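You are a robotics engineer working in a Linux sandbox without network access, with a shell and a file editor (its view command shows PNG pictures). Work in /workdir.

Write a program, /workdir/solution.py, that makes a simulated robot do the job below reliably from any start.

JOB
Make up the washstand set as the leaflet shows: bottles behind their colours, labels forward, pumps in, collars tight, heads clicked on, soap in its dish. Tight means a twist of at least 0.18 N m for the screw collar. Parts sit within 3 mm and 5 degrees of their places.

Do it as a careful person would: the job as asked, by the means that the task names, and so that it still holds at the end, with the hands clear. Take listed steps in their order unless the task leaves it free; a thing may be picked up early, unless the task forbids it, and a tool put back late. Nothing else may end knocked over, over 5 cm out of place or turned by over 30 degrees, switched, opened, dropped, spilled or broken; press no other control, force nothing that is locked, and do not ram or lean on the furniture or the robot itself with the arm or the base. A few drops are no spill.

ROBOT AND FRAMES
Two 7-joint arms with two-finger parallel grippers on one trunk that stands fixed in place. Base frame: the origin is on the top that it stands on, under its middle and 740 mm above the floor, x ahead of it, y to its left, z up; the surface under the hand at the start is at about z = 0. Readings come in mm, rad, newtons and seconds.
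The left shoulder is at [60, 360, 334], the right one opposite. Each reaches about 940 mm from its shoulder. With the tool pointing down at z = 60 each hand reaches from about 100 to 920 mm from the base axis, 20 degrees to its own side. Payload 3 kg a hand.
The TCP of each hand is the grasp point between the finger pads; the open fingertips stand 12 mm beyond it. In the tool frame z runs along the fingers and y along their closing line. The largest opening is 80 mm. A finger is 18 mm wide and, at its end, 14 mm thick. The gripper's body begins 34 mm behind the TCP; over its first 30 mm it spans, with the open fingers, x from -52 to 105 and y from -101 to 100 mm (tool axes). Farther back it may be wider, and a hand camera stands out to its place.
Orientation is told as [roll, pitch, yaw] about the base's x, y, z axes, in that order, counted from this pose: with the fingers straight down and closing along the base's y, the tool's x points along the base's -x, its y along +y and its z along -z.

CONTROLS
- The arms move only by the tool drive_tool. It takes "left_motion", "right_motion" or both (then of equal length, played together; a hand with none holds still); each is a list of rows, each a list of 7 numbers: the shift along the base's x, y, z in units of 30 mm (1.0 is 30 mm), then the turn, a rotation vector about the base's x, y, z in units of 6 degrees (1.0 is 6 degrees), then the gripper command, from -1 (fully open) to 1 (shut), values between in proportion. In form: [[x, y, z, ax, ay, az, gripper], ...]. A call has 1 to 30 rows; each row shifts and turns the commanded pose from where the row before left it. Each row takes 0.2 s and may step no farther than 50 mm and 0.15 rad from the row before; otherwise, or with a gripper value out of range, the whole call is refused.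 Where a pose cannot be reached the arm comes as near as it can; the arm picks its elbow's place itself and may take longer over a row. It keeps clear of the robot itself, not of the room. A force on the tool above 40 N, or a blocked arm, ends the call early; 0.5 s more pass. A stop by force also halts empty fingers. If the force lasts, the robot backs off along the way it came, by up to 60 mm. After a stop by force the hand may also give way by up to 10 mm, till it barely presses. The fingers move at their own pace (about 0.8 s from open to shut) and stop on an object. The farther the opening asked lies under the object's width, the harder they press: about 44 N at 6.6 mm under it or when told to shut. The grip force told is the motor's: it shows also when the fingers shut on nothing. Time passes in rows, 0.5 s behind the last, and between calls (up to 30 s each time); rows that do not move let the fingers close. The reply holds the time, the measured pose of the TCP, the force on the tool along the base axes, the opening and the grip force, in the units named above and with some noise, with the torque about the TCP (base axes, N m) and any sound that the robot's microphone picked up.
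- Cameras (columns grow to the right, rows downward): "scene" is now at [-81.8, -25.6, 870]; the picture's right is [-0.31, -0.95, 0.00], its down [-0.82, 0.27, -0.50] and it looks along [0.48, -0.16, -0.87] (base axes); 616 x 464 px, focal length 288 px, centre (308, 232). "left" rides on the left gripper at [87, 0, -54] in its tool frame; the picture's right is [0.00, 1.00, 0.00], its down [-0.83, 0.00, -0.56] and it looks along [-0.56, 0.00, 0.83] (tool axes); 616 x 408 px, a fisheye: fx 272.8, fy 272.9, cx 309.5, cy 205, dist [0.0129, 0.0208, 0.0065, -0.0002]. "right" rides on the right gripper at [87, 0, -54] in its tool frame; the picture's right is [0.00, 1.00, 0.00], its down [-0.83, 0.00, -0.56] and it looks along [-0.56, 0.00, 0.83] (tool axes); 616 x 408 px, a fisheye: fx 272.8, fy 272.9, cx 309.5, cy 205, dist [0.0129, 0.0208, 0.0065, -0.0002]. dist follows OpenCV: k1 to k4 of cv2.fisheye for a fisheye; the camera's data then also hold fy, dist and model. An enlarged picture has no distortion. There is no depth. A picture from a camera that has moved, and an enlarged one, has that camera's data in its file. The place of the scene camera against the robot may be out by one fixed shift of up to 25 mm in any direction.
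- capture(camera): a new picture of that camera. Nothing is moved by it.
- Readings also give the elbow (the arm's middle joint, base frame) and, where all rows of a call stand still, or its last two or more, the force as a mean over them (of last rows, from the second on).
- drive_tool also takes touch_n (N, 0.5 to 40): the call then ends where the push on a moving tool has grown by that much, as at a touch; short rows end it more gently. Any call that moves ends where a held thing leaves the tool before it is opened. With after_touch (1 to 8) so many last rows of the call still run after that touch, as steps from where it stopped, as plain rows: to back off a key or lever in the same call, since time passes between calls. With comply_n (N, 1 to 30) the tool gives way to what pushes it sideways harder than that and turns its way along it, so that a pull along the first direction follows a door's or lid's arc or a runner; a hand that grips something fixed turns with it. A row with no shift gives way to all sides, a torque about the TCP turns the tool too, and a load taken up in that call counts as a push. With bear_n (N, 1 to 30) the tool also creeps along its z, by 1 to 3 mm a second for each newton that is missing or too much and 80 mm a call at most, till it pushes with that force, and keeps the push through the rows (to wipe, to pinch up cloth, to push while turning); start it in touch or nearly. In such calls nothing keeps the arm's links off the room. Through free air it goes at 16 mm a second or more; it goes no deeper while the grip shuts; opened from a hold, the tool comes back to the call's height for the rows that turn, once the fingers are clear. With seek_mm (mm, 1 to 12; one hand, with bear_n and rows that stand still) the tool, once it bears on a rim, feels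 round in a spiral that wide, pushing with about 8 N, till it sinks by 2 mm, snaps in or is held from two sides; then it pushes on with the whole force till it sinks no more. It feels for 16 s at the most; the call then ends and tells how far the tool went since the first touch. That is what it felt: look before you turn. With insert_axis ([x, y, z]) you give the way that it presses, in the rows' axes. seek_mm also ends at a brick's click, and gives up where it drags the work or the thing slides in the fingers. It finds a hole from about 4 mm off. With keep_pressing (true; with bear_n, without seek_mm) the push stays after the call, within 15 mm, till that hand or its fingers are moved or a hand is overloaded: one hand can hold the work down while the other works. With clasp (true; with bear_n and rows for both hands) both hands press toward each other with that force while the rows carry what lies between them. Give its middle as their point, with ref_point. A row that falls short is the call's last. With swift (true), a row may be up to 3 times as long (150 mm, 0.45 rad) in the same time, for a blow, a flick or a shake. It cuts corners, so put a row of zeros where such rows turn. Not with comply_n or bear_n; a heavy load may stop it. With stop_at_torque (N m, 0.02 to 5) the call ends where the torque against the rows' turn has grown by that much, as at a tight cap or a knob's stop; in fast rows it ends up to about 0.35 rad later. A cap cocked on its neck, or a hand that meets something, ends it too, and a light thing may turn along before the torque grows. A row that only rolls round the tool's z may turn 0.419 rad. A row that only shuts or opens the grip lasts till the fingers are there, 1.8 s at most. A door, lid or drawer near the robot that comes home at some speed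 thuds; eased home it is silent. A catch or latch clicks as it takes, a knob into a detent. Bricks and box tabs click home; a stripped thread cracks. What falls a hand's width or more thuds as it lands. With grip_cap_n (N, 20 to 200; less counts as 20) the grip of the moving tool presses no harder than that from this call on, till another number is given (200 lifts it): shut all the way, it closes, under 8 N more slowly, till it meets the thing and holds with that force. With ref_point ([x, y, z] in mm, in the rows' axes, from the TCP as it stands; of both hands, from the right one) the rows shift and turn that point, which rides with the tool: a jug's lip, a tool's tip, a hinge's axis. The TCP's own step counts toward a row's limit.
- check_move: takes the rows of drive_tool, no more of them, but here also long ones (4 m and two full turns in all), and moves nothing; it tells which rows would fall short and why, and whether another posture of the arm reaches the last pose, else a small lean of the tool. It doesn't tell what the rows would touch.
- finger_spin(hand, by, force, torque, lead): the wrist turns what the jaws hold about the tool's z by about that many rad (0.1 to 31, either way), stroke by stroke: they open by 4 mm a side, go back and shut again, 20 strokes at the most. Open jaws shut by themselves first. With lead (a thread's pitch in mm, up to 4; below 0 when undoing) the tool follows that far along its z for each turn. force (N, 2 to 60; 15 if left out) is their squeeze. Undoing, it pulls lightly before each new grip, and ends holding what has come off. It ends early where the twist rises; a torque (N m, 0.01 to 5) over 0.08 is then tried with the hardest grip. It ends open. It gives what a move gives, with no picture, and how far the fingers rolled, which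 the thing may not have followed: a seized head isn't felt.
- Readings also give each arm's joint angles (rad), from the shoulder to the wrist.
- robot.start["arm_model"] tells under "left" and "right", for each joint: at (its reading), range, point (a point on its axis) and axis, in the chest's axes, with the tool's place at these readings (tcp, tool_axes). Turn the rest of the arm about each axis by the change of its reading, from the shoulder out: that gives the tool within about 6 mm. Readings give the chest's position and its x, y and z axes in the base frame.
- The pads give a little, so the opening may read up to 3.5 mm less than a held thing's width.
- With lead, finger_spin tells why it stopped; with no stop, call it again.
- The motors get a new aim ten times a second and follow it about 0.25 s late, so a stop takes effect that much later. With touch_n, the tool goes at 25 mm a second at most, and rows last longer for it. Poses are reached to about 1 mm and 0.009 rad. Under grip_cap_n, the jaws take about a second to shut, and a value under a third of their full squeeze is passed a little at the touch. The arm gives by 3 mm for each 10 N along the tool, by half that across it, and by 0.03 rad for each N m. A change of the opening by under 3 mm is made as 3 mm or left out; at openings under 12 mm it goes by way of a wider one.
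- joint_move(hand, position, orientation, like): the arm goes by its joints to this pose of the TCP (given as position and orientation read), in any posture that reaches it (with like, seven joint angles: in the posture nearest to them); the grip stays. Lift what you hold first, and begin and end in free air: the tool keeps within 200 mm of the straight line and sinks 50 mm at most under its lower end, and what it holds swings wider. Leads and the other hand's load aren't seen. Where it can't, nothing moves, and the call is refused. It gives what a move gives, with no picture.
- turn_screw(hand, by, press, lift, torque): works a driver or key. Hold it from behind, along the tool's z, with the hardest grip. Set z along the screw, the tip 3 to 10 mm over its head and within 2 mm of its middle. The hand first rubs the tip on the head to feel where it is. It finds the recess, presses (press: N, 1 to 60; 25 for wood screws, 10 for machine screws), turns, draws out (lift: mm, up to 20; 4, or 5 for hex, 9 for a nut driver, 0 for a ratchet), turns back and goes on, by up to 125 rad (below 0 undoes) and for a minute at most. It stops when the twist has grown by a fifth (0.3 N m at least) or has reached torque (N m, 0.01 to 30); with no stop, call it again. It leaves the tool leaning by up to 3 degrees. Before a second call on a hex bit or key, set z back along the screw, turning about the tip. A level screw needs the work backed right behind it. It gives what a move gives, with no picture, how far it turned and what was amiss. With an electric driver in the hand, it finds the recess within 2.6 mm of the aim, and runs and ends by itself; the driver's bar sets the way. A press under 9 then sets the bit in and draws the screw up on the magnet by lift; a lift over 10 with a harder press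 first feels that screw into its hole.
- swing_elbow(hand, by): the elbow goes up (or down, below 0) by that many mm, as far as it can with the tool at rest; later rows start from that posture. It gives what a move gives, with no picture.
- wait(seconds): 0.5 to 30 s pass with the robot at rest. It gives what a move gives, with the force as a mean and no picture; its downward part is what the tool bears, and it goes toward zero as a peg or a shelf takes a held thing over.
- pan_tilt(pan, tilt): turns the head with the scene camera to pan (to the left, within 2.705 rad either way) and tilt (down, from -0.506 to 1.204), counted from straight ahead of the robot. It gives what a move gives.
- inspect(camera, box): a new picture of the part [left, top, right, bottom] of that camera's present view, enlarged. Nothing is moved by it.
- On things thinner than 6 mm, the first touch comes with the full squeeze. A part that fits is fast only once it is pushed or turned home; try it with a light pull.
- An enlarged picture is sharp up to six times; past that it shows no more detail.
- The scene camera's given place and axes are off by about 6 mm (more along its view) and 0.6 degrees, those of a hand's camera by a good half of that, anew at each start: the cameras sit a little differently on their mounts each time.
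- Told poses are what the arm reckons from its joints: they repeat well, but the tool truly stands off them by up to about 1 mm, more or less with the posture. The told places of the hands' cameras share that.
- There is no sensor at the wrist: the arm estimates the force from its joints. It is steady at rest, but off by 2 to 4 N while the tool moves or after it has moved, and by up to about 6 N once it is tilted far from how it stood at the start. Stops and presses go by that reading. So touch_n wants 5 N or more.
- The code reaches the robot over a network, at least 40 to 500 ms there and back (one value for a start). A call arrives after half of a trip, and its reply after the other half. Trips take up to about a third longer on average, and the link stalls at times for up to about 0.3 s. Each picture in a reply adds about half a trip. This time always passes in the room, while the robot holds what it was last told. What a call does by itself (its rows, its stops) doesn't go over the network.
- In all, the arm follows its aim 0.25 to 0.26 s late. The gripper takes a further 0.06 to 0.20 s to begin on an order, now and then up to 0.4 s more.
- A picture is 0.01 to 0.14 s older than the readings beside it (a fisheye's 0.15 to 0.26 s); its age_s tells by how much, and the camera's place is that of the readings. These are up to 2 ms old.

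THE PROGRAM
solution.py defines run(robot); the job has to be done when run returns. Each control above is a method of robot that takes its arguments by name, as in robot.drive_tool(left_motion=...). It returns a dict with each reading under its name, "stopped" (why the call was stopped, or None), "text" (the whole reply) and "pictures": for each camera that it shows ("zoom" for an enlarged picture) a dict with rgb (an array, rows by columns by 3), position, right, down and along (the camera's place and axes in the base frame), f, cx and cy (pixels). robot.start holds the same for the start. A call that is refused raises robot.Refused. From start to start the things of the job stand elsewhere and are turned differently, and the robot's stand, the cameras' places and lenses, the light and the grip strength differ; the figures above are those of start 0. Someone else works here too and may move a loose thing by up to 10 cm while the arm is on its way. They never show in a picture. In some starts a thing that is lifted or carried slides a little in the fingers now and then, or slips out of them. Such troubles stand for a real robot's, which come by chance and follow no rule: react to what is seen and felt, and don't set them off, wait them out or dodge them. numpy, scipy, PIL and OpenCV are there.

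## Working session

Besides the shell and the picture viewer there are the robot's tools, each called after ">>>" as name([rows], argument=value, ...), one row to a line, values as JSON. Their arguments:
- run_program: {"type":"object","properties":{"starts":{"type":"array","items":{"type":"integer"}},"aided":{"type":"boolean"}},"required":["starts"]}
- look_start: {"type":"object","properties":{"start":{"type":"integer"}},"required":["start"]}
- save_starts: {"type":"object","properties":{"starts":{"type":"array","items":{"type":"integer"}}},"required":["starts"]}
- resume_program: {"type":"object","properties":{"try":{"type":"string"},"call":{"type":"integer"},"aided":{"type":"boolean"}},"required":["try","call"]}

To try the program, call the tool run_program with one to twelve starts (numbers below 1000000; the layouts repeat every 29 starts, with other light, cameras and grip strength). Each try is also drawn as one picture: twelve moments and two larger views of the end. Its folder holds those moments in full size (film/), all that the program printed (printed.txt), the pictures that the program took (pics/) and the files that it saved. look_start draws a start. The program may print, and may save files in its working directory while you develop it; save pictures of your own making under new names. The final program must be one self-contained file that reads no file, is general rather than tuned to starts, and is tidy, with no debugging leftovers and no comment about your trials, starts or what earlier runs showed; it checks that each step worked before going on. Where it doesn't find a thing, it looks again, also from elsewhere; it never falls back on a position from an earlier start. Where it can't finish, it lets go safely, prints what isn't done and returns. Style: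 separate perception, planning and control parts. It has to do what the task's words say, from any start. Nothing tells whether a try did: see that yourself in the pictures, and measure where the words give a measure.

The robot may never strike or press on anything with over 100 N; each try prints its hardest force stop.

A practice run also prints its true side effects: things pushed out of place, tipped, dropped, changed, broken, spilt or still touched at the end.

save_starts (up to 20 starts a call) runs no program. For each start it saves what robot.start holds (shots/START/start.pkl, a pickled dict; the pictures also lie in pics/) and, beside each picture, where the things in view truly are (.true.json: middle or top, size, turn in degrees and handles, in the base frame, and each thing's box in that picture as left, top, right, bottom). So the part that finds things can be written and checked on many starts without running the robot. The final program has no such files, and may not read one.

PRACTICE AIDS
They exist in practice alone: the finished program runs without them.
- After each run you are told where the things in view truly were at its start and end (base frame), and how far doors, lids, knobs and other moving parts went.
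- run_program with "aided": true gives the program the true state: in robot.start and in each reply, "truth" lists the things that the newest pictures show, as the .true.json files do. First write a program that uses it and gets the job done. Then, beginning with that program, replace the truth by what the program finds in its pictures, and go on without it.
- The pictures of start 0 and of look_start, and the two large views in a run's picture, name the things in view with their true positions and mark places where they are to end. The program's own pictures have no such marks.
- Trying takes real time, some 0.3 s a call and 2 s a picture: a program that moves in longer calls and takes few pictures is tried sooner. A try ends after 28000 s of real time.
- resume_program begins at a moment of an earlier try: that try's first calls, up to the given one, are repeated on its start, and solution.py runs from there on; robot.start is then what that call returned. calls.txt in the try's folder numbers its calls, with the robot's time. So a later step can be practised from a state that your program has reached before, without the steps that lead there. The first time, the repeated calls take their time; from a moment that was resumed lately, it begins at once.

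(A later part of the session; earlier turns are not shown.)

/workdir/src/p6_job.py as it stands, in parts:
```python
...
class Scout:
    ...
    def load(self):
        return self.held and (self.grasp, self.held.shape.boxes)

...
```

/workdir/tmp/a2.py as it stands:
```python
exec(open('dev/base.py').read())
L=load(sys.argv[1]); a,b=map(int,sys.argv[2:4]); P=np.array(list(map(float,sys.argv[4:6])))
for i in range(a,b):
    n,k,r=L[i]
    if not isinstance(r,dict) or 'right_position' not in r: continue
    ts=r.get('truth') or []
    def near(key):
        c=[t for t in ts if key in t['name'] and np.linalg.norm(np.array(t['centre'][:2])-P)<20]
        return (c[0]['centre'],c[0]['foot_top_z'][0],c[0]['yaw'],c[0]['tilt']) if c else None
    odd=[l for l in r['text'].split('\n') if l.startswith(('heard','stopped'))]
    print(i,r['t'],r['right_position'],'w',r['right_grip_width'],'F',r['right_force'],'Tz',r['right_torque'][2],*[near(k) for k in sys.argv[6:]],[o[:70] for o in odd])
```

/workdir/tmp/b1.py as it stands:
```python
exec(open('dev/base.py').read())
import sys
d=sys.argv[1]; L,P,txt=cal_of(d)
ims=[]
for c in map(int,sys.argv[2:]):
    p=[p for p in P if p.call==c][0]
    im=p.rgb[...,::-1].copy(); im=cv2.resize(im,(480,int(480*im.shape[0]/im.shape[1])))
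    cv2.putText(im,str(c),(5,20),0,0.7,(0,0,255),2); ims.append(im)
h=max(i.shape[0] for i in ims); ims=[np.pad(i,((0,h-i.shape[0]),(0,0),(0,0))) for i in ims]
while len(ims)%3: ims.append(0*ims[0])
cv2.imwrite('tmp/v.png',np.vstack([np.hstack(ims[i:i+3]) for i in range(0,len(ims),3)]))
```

```bash
cd /workdir; grep -h "soap\|TROUBLE\|touch at\|stopped" runs/028_start9/dbg.txt | awk '/== soap/{p=1} p' | grep -v "scene:" | cut -c1-190 | head -24; echo; grep -h "soap\|TROUBLE\|touch at\|stopped" runs/028_start4/dbg.txt | awk '/== soap/{p=1} p' | grep -v "scene:" | cut -c1-190 | head -16; grep -B4 "stopped" runs/028_start4/dbg.txt | cut -c1-200 | head; echo; grep -B5 -m1 TROUBLE runs/028_start8/dbg.txt | cut -c1-190;  echo; grep -B3 -A6 -m1 TROUBLE runs/028_start14/dbg.txt | cut -c1-190
```

```text
[531] == soap cost 14.9 lean 6 t 933.2  
[538] take soap score 0.97 sharp 1.0 seen 1.0 moved 2.0 |err [0.9 0.4 0.5] yaw 0.4 tilt 0.1/0
[554] held soap score 0.99 sharp 0.99 seen 0.87 slip [ 0.62  1.7  -4.79] 1.4 |err [ 1.6 -1.3  0.4] yaw 0.0 tilt 1.4/1
[557] touch at 0.4
[560] check soap score 1.0 sharp 1.0 seen 0.67 shift [-0.33  1.13  0.39] tilt 0.6 spin 0.2 |err [ 1.1 -0.1  0.5] yaw 0.2 tilt 0.6/0
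[570] check soap score 0.86 sharp 0.99 seen 0.93 shift [-2.2   0.11  1.15] tilt 0.3 spin 0.3 |err [-0.4 -0.2  1.3] yaw 0.3 tilt 0.3/0
[570] TROUBLE the soap does not sit well in its place
[591] spot pink 0.18 [ 140. -548.   17.] [array([ 128., -544.,   17.])] soap 0.4 0.41 1.0 0
[593] spot pink 0.12 [ 228. -636.   17.] [array([ 216., -636.,   17.])] soap 0.54 0.68 1.0 0
[595] spot pink 0.1 [ 276. -684.   17.] [array([ 260., -664.,   17.])] soap 0.68 0.66 1.0 91
[595] == soap cost 15.2 lean 40 t 1054.2  
[601] take soap score 0.43 sharp 0.48 seen 1.0 moved 9.4 |err [-166.  -491.6   -6.4] yaw -89.8 tilt 89.2/0
[601] TROUBLE the soap is not where it was
[622] spot pink 0.16 [ 128. -536.   17.] [array([ 100., -516.,   17.])] soap 0.39 0.41 1.0 0
[624] spot pink 0.11 [  80. -484.   17.] [] soap 0.45 0.43 1.0 90
[626] spot pink 0.11 [ 220. -624.   17.] [array([ 212., -628.,   17.])] soap 0.43 0.46 1.0 0
[628] spot pink 0.09 [ 280. -684.   17.] [array([ 280., -696.,   17.])] soap 0.42 0.41 1.0 0
[628] TROUBLE the soap was not found
[643] spot pink 0.1 [ 240. -644.   17.] [array([ 212., -628.,   17.])] soap 0.64 0.66 1.0 78
[643] == soap cost 9.6 lean 30 t 1108.5  
[649] take soap score 0.55 sharp 0.74 seen 1.0 moved 19.6 |err [-229.  -435.6   -0.1] yaw 90.0 tilt 77.9/0
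[653] TROUBLE the grip missed the soap
[680] spot pink 0.18 [ 144. -548.   17.] [array([ 120., -532.,   17.])] soap 0.62 0.64 1.0 80
[680] == soap cost 60.4 lean 130 t 1162.2 DETOUR CRAMPED

[645] == soap cost 12.1 lean 30 t 1225.4  
[649] take soap score 1.0 sharp 1.0 seen 1.0 moved 1.6 |err [ 0.7 -1.6  0.6] yaw -0.1 tilt 0.1/0
[662] held soap score 0.99 sharp 0.99 seen 1.0 slip [0.65 0.61 0.06] 0.2 |err [ 0.1 -0.5  1.1] yaw -0.2 tilt 0.1/1
[666] touch at 1.3
[669] check soap score 0.97 sharp 0.99 seen 0.64 shift [ 2.14 -1.21  1.03] tilt 0.7 spin 0.3 |err [ 0.3 -1.2  0.8] yaw 0.0 tilt 0.7/0
[669] TROUBLE the soap does not sit well in its place
[689] == soap cost 16.3 lean 41 t 1304.9  
[694] take soap score 0.95 sharp 1.0 seen 0.94 moved 2.2 |err [ 1.3 -1.   1. ] yaw -0.3 tilt 0.7/0
[701] held soap score 1.0 sharp 1.0 seen 0.76 slip [-1.12 -0.06 -0.09] 0.2 |err [ 2.4 -1.3  0.7] yaw -0.3 tilt 0.3/0
[704] touch at 1.0
[707] check soap score 0.95 sharp 0.96 seen 1.0 shift [-0.88 -0.01  1.09] tilt 0.9 spin -0.0 |err [ 1.7 -0.8  1. ] yaw -0.2 tilt 0.9/0
[716] check soap score 0.92 sharp 1.0 seen 0.71 shift [-0.76  0.03  0.89] tilt 0.4 spin 0.0 |err [ 1.8 -1.8  0.8] yaw -0.1 tilt 0.4/0
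[460] touch at 6.4
[463] TROUBLE the collar does not go into its place
[467] held collar score 0.84 sharp 0.95 seen 0.86 slip [ 0.03 -1.08  0.1 ] 1.3 |err [ 1.7 -1.5  0.3] tilt 1.5/1
[468] aside collar [360.  -8.   0.] 0
[470] drive_tool: stopped in row 12 (right hand): the force on the tool passed its limit at 40 N (the readings are from after the stop); the commanded pose is now the measured one

[74] touch at 1.0
[77] check purple bottle score 1.0 sharp 1.0 seen 0.83 shift [-0.27  0.46  0.4 ] tilt 0.1 spin 0.1 |err [-0.9 -1.   0. ] yaw 0.2 tilt 0.1/0
[77] == green bottle cost 12.0 lean 10 t 133.0  
[87] take green bottle score 0.94 sharp 0.95 seen 1.0 moved 2.4 |err [-0.3  0.8 -0.8] yaw 0.4 tilt 0.2/0
[89] drive_tool: right hand out of reach, approached as far as the arm can: row 10 (row 10: the arm would meet the robot's body; short by 5.0 mm and 0.0 rad)
[89] TROUBLE the hand did not get down to the green bottle

[455] check collar score 0.83 sharp 0.89 seen 0.71 shift [-1.23 -0.23  0.08] tilt 0.3 spin 0.0 |err [-1.7 -0.1  0.3] tilt 0.3/0
[455] == head cost 3.8 lean 10 t 866.2  
[459] take head score 0.14 sharp 0.19 seen 1.0 moved 26.2 |err [14.1 -4.5  2.5] yaw -75.0 tilt 0.0/93
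[459] TROUBLE the head is not where it was
[474] caddy again 0.92 0.6
[477] spot black 0.53 [ 596. -456.   17.] [array([ 592., -456.,   17.])] head 0.9 0.84 1.0 92
[477] scene: leaflet [  1.2   1.5 -18. ] yaw 0.4; caddy [-1.7 -0.4  0.1] yaw 0.2; stand [-2.3  0.3  0. ] yaw 0.2; pump [-0.5  0.2 -0.3]; pump [-0.2  0.2 -0. ]; pump [ 0.3 -0.   0.2]; yellow 
[477] == head cost 3.8 lean 10 t 894.7  
[481] take head score 0.97 sharp 0.99 seen 1.0 moved 11.8 |err [-1.   0.6 -0.2] yaw -0.2 tilt 0.1/0
[484] width 24.6 25.4 30.9
```

```bash
cd /workdir; for s in 0 3; do grep -h "DROP\|TROUBLE\|stopped" runs/028_start$s/dbg.txt | cut -c1-150; grep -h "spot\|scene:" runs/028_start$s/dbg.txt | tail -14 | sed 's/\[array.*\])\]//' | cut -c1-420; done; python3 dev/scan.py runs/028_start14 | head; python3 tmp/a2.py runs/028_start4 465 472 360 -8 collar | cut -c1-200
```

```text
[86] DROP head [ 216. -232.] 139 ([206.0, -262.0, 12.0], 180, -123.0, [0.0, 24.0])
[107] DROP head [ 296. -152.] 144 ([317.0, -71.0, 12.0], 180, -31.0, [0.0, 24.0])
[125] DROP head [ 584. -488.] 167 ([602.0, -590.0, 12.0], 0, 1.0, [0.0, 24.0])
[142] DROP collar [ 568. -456.] 147 ([587.0, -483.0, 9.0], 0, -4.0, [0.0, 18.0])
[158] DROP collar [ 536. -392.] 165 ([528.0, -309.0, 9.0], 0, 44.0, [0.0, 18.0])
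[175] DROP collar [ 488. -440.] 199 ([420.0, -437.0, 9.0], 179, -109.0, [0.0, 19.0])
[193] DROP soap [ 184. -120.] 185 ([115.0, -130.0, 12.0], 0, 127.0, [0.0, 24.0])
[211] DROP pump [ 520. -408.] 269 ([614.0, -295.0, 89.0], 0, -46.0, [19.0, 158.0])
[226] DROP pump [ 504. -424.] 289 ([614.0, -295.0, 89.0], 0, -46.0, [19.0, 158.0])
[244] DROP yellow bottle [216. -56.] 167 ([255.0, 68.0, 57.0], 0, 28.0, [0.0, 113.0])
[63] spot black 0.57 [ 400. -480.   17.]  collar 0.96 1.0 1.0 0
[63] scene: leaflet [  2.6   2.6 -18. ] yaw -0.2; caddy [-0.5  0.3  0. ] yaw 0.2; stand [-0.2  0.8  0. ] yaw 0.0; pump [-0.5  0.6 -0.5]; pump [-0.2  0.8 -0.5]; pump [ 0.   1.  -0.5]; yellow bottle [ 0.2 -0.4 -0.2] yaw -0.2; green bottle [ 0.3 -0.7 -0.3] yaw 0.3; purple bottle [-0.6  0.6 -0.5] yaw 0.3; soap [-0.1 -0.7  0.2] yaw -0.3; collar [0.1 1.1 0.4]; collar [-0.6  1.   0.3]; head [-0.   0.4 -0.3] yaw 0.5; head [-
[267] spot yellow 0.65 [264. -60.  60.]  bottle 0.95 0.97 1.0 0
[275] spot pink 0.7 [200. -92.  17.]  soap 0.94 0.99 1.0 0
[278] spot black 0.71 [ 584. -480.   17.]  collar 0.78 0.97 1.0 0
[280] spot black 0.66 [ 420. -436.   17.]  collar 0.8 0.95 1.0 0
[283] spot black 0.61 [312. -80.  17.]  head 0.74 0.86 1.0 180
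[285] spot black 0.6 [ 528. -308.   17.]  collar 0.76 0.96 1.0 0
[287] spot black 0.58 [ 600. -576.   17.]  head 0.87 0.9 1.0 0
[290] spot black 0.51 [ 200. -256.   17.]  head 0.85 0.81 1.0 180
[293] spot pale 0.58 [ 72. 272.  17.]  pump 0.31 0.41 0.47 85
[298] spot pale 0.54 [ 648. -436.   17.]  pump 0.97 0.94 1.0 84
[300] spot pale 0.54 [ 512. -448.   17.]  pump 0.97 0.96 1.0 88
[300] scene: leaflet [  2.6   2.6 -18. ] yaw -0.2; caddy [-0.5  0.3  0. ] yaw 0.2; stand [-0.2  0.8  0. ] yaw 0.0; green bottle [ 0.3 -0.7 -0.3] yaw 0.3; purple bottle [-0.6  0.6 -0.5] yaw 0.3; pump [ 0.6  1.1 -0.5]; yellow bottle [  14.9 -130.    -0.2] yaw 22.2; soap [87.  39.6  0.6] yaw -66.9; collar [ 0.5 -0.   0.8]; collar [2.2 0.3 1.9]; head [ 0.6 -0.1  0.8] yaw -0.4; collar [-0.2  1.4  1. ]; head [0.6 1.6 0.5] 
[79] DROP head [280. -24.] 180 ([187.0, 93.0, 12.0], 180, 25.0, [0.0, 24.0])
[97] DROP head [296. -24.] 160 ([187.0, 93.0, 12.0], 180, 25.0, [0.0, 24.0])
[116] DROP head [232.  -8.] 194 ([156.0, 61.0, 10.0], 93, 115.0, [-10.0, 30.0])
[135] DROP collar [280. -24.] 163 ([96.0, -70.0, 9.0], 0, -10.0, [0.0, 18.0])
[154] DROP collar [ 504. -392.] 157 ([563.0, -360.0, 9.0], 180, -64.0, [0.0, 18.0])
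[165] TROUBLE a pose is out of reach
[195] DROP soap [328. -24.] 146 ([321.0, 8.0, 12.0], 0, -60.0, [0.0, 24.0])
[207] TROUBLE the arm fell short
[233] DROP pump [ 488. -120.] 247 ([445.0, -114.0, 9.0], 85, -10.0, [-15.0, 33.0])
[248] TROUBLE the arm fell short
[52] spot black 0.59 [ 540. -388.   17.]  head 0.93 0.95 1.0 0
[54] spot black 0.58 [ 372. -392.   17.]  collar 0.79 0.97 1.0 0
[56] spot black 0.53 [ 436. -304.   17.]  head 0.87 0.97 1.0 0
[58] spot black 0.53 [ 480. -352.   17.]  head 0.88 0.96 1.0 0
[60] spot black 0.51 [ 340. -472.   17.]  collar 0.79 0.97 1.0 0
[60] scene: leaflet [  3.4   1.7 -18. ] yaw -0.5; caddy [0.9 0.4 0. ] yaw 0.5; stand [ 1.6 -0.1  0. ] yaw 0.4; pump [ 2.  -0.7 -0.5]; pump [ 1.7 -0.1 -0.5]; pump [ 1.3 -0.5 -0.5]; yellow bottle [ 0.4 -0.5 -0.1] yaw -0.1; green bottle [-0.1 -1.1 -0.6] yaw 0.5; purple bottle [ 0.2  0.3 -0.5] yaw 0.8; soap [1.3 0.2 0.6] yaw -0.3; collar [ 0.9 -0.7  0.3]; head [ 2.   1.1 -2. ] yaw 0.1; collar [ 0.8  0.1 -0.2]; head [ 0.8
[279] spot pink 0.67 [324.   8.  17.]  soap 1.0 1.0 1.0 0
[282] spot black 0.68 [ 560. -360.   17.]  collar 0.74 0.87 1.0 0
[285] spot black 0.6 [116. -20.  17.]  head 0.86 0.93 1.0 68
[287] spot black 0.6 [104. -72.  17.]  collar 0.76 0.95 1.0 0
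[289] spot black 0.58 [152.  68.  17.]  head 0.79 0.82 1.0 92
[291] spot black 0.47 [196.  88.  17.]  head 0.95 0.98 1.0 0
[293] spot pale 0.55 [ 436. -144.   17.]  pump 0.99 0.98 1.0 84
[293] scene: leaflet [  3.4   1.7 -18. ] yaw -0.5; caddy [0.9 0.4 0. ] yaw 0.5; stand [ 0.6 -0.1  0. ] yaw 0.4; yellow bottle [ 1.   0.  -0.5] yaw 1.0; green bottle [-0.1 -1.1 -0.6] yaw 0.5; purple bottle [ 0.2  0.3 -0.5] yaw 0.8; collar [1.  0.  0.2]; pump [ 1.3 -0.2 -0.5]; pump [ 0.5 -0.6 -0.5]; soap [0.9 0.1 0.1] yaw -0.0; collar [ 0.7 -0.3  1. ]; head [0.9 0.4 2.1] yaw 4.0; collar [ 0.1 -0.   0.4]; head [-0.  -0.
028_start14
   800
   [68] TILT pump head 15
   [69]drive MOVED pump head [ 619. -458.   20.]->[ 607. -453.   15.] tilt 90 tool [ 586. -424.   37.]
   [71]drive MOVED pump head [ 584. -418.   20.]->[ 580. -422.   20.] tilt 0 tool [ 582. -426.   38.]
   [71]drive MOVED peg board [ 568. -420.    8.]->[ 564. -424.    8.] tilt 0 tool [ 582. -426.   38.]
   [73]drive MOVED pump head [ 580. -422.   20.]->[ 603. -456.   17.] tilt 93 tool [ 583. -425.   28.]
   [84]drive MOVED pump head [ 534. -367.   20.]->[416. -62.  12.] tilt 0 tool [415. -67.  20.]
   [85]drive MOVED pump head [ 603. -456.   17.]->[ 533. -369.   20.] tilt 0 tool [416. -67.  76.]
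   [85]drive MOVED pump head [ 607. -453.   15.]->[ 603. -456.   17.] tilt 93 tool [416. -67.  76.]
465 890.2 [358.7, -7.5, 155.4] w 31.5 F [1.8, 0.4, 1.1] Tz -0.09 ([359.0, -7.0, 145.0], 136.0, -118.0, 1) []
466 891.6 [359.2, -7.4, 73.7] w 31.5 F [0.8, -0.1, 0.5] Tz -0.08 ([359.0, -7.0, 64.0], 54.0, -118.0, 1) []
468 893.2 [358.7, -6.8, 73.9] w 31.5 F [1.5, 0.5, -0.1] Tz -0.25 ([359.0, -6.0, 64.0], 55.0, -117.0, 0) []
469 895.3 [358.5, -6.8, 44.8] w 31.5 F [0.6, 0.0, 1.0] Tz -0.15 ([358.0, -7.0, 35.0], 26.0, -117.0, 0) []
470 898.4 [358.8, -6.4, 18.8] w 31.5 F [0.8, 0.0, -0.8] Tz -0.19 ([359.0, -6.0, 9.0], 0.0, -117.0, 0) ['stopped in row 12 (right hand): the force on the tool passed its limit']
471 903.8 [361.3, -9.4, 74.1] w 31.5 F [0.7, 1.3, 1.4] Tz -0.05 ([360.0, -10.0, 64.0], 55.0, 63.0, 0) []
```

```bash
cd /workdir; sed -n '/== /,$p' runs/028_start14/dbg.txt | grep -v scene: | head -9 | cut -c1-170; python3 tmp/a2.py runs/028_start14 62 71 619 -458 "pump head" | cut -c1-200; python3 tmp/b1.py runs/028_start14 64 65 66 2>/dev/null || grep -n inspect runs/028_start14/calls.txt | sed -n 14,22p
```

```text
[65] == head cost 32.8 lean 2 t 100.6 DETOUR CRAMPED
[67] take head score 0.93 sharp 0.9 seen 1.0 moved 4.0 |err [-1.3 -0.3 -1. ] yaw -0.5 tilt 0.1/0
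[70] take head score 0.81 sharp 0.9 seen 1.0 moved 10.6 |err [-1.4  0.6  0. ] yaw -0.3 tilt 0.0/0
[73] width 24.6 25.4 31.4
[80] held head score 0.91 sharp 1.0 seen 0.67 slip [0.84 1.69 0.13] 1.2 |err [-1.6 -0.3  0.4] yaw -0.2 tilt 0.4/0
[81] aside head [408. -72.   0.] 0
[85] == yellow bottle cost 8.4 lean 20 t 148.3  
[90] take yellow bottle score 0.87 sharp 0.88 seen 1.0 moved 2.1 |err [-2.1  0.8  0.6] yaw -0.1 tilt 0.1/0
[93] width 51.6 52 25.0
62 98.1 [616.3, -451.2, 230.1] w 80.1 F [-0.7, 0.7, 0.2] Tz -0.05 ([619.0, -458.0, 20.0], 8.0, 133.0, 0) []
64 100.6 [337.7, -485.4, 226.3] w 80.1 F [0.9, -0.7, 1.3] Tz 0.06 ([619.0, -458.0, 20.0], 8.0, 133.0, 0) []
66 119.5 [523.3, -384.5, 220.5] w 80.1 F [2.1, 2.0, -0.6] Tz -0.23 ([619.0, -458.0, 20.0], 8.0, 133.0, 0) []
68 124.0 [586.0, -423.8, 37.1] w 80.1 F [0.9, 0.9, 0.9] Tz -0.15 ([617.0, -459.0, 19.0], 0.0, 132.0, 15) []
69 125.2 [586.0, -423.8, 37.0] w 41.1 F [0.8, 0.9, 0.8] Tz -0.16 ([607.0, -453.0, 15.0], -8.0, -170.0, 90) []
51:51 80.6 s inspect
55:55 88.2 s inspect
57:57 90.7 s inspect
59:59 93.4 s inspect
61:61 96.0 s inspect
63:63 98.2 s inspect
65:65 100.7 s inspect
67:67 119.7 s inspect
70:70 125.3 s inspect
```

```bash
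cd /workdir; cat > dev/ends.py <<'E'
"""the end state of runs from the truth in their logs"""
import sys,pickle,glob,numpy as np
for d in sys.argv[1:]:
    L=pickle.load(open(d+'/log.pkl','rb')); T=[r['truth'] for n,k,r in L if isinstance(r,dict) and r.get('truth')]
    if not T: continue
    def last(key):
        return next(([t for t in ts if key in t['name']] for ts in T[::-1] if sum(key in t['name'] for t in ts)>=(3 if key in('bottle','pump head') else 1)),[])
    c=last('caddy')[0]; a=np.radians(c['yaw']); R=np.array([[np.cos(a),np.sin(a)],[-np.sin(a),np.cos(a)]])
    loc=lambda t:R@(np.array(t['centre'][:2])-c['centre'][:2])
    out=[]
    for t in last('soap'): out.append('soap %s %d'%((loc(t)-(0,-45)).round(1),(t['yaw']-c['yaw']+90)%180-90))
    for t in last('bottle'): p=loc(t); out.append('%s %d'%((p-(80*round(p[0]/80),35.4)).round(1),(t['yaw']-c['yaw']+180)%360-180))
    print(d[5:],' | '.join(out))
E
python3 dev/ends.py runs/028_start{1,2,4,8,9,10,16,17,19} runs/027_start{3,7,11,12,18} | sed 's/  */ /g; s/\[ /[/g; s/ \]/]/g'; python3 tmp/b1.py runs/028_start0 278 280 283 285 290 298; cp tmp/v.png tmp/v1.png;  python3 tmp/b1.py runs/028_start3 282 285 289; python3 -c "
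import cv2,numpy as np
cv2.imwrite('tmp/v.png',cv2.resize(np.vstack([cv2.imread('tmp/v1.png'),cv2.imread('tmp/v.png')]),None,fx=0.85,fy=0.85))"
```

```text
028_start1 soap [1. 0.7] 0 | [-1.1 -0.8] 0 | [0.7 -1.] 0 | [-0.1 0.2] -1
028_start2 soap [-0.1 0.9] 0 | [-0.8 -0.7] -1 | [-0.6 -1.3] 0 | [0.7 0.1] 0
028_start4 soap [0.6 -0.] 0 | [-0.3 -0.2] -1 | [-0.2 -1.4] 0 | [-0.2 -0.6] 0
028_start8 soap [0.8 1.2] 0 | [-0.5 -0.7] -1 | [0.1 -0.7] -1 | [0. -0.1] -1
028_start9 soap [1.4 1.2] 0 | [0.8 -0.] -1 | [-0. -1.5] -1 | [0.6 -0.] 0
028_start10 soap [0.2 0.7] 0 | [-0.1 -0.7] 0 | [0. 0.8] -1 | [0.1 0.2] 0
028_start16 soap [0.1 0.1] -1 | [0.3 -0.7] -2 | [-0.3 -1.2] -1 | [-0.2 -0.5] 0
028_start17 soap [-1.1 0.7] 0 | [0.6 0.4] -1 | [0.7 -0.1] -2 | [0.8 -0.5] -1
028_start19 soap [-0.7 1.3] 0 | [0.9 1.4] -1 | [-0.3 0.1] -1 | [0.7 -1.] 0
027_start3 soap [0.3 0.4] 0 | [0.4 -1.] 0 | [0.2 0.] 0 | [1. 1.4] 0
027_start7 soap [1.6 1.2] 1 | [-0.5 0.1] 0 | [-0.4 0.7] 0 | [-1. 0.6] 0
027_start11 soap [0.8 -0.2] 0 | [0.7 -0.7] -1 | [0.4 0.] -1 | [0.7 -0.5] -2
027_start12 soap [0.1 0.1] 0 | [0.2 -0.2] 0 | [0.9 -0.6] 0 | [1.2 -0.1] 0
027_start18 soap [0.6 0.8] 0 | [-1.1 -0.7] -1 | [-0.7 -0.3] 0 | [-0.2 -0.9] 0
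```

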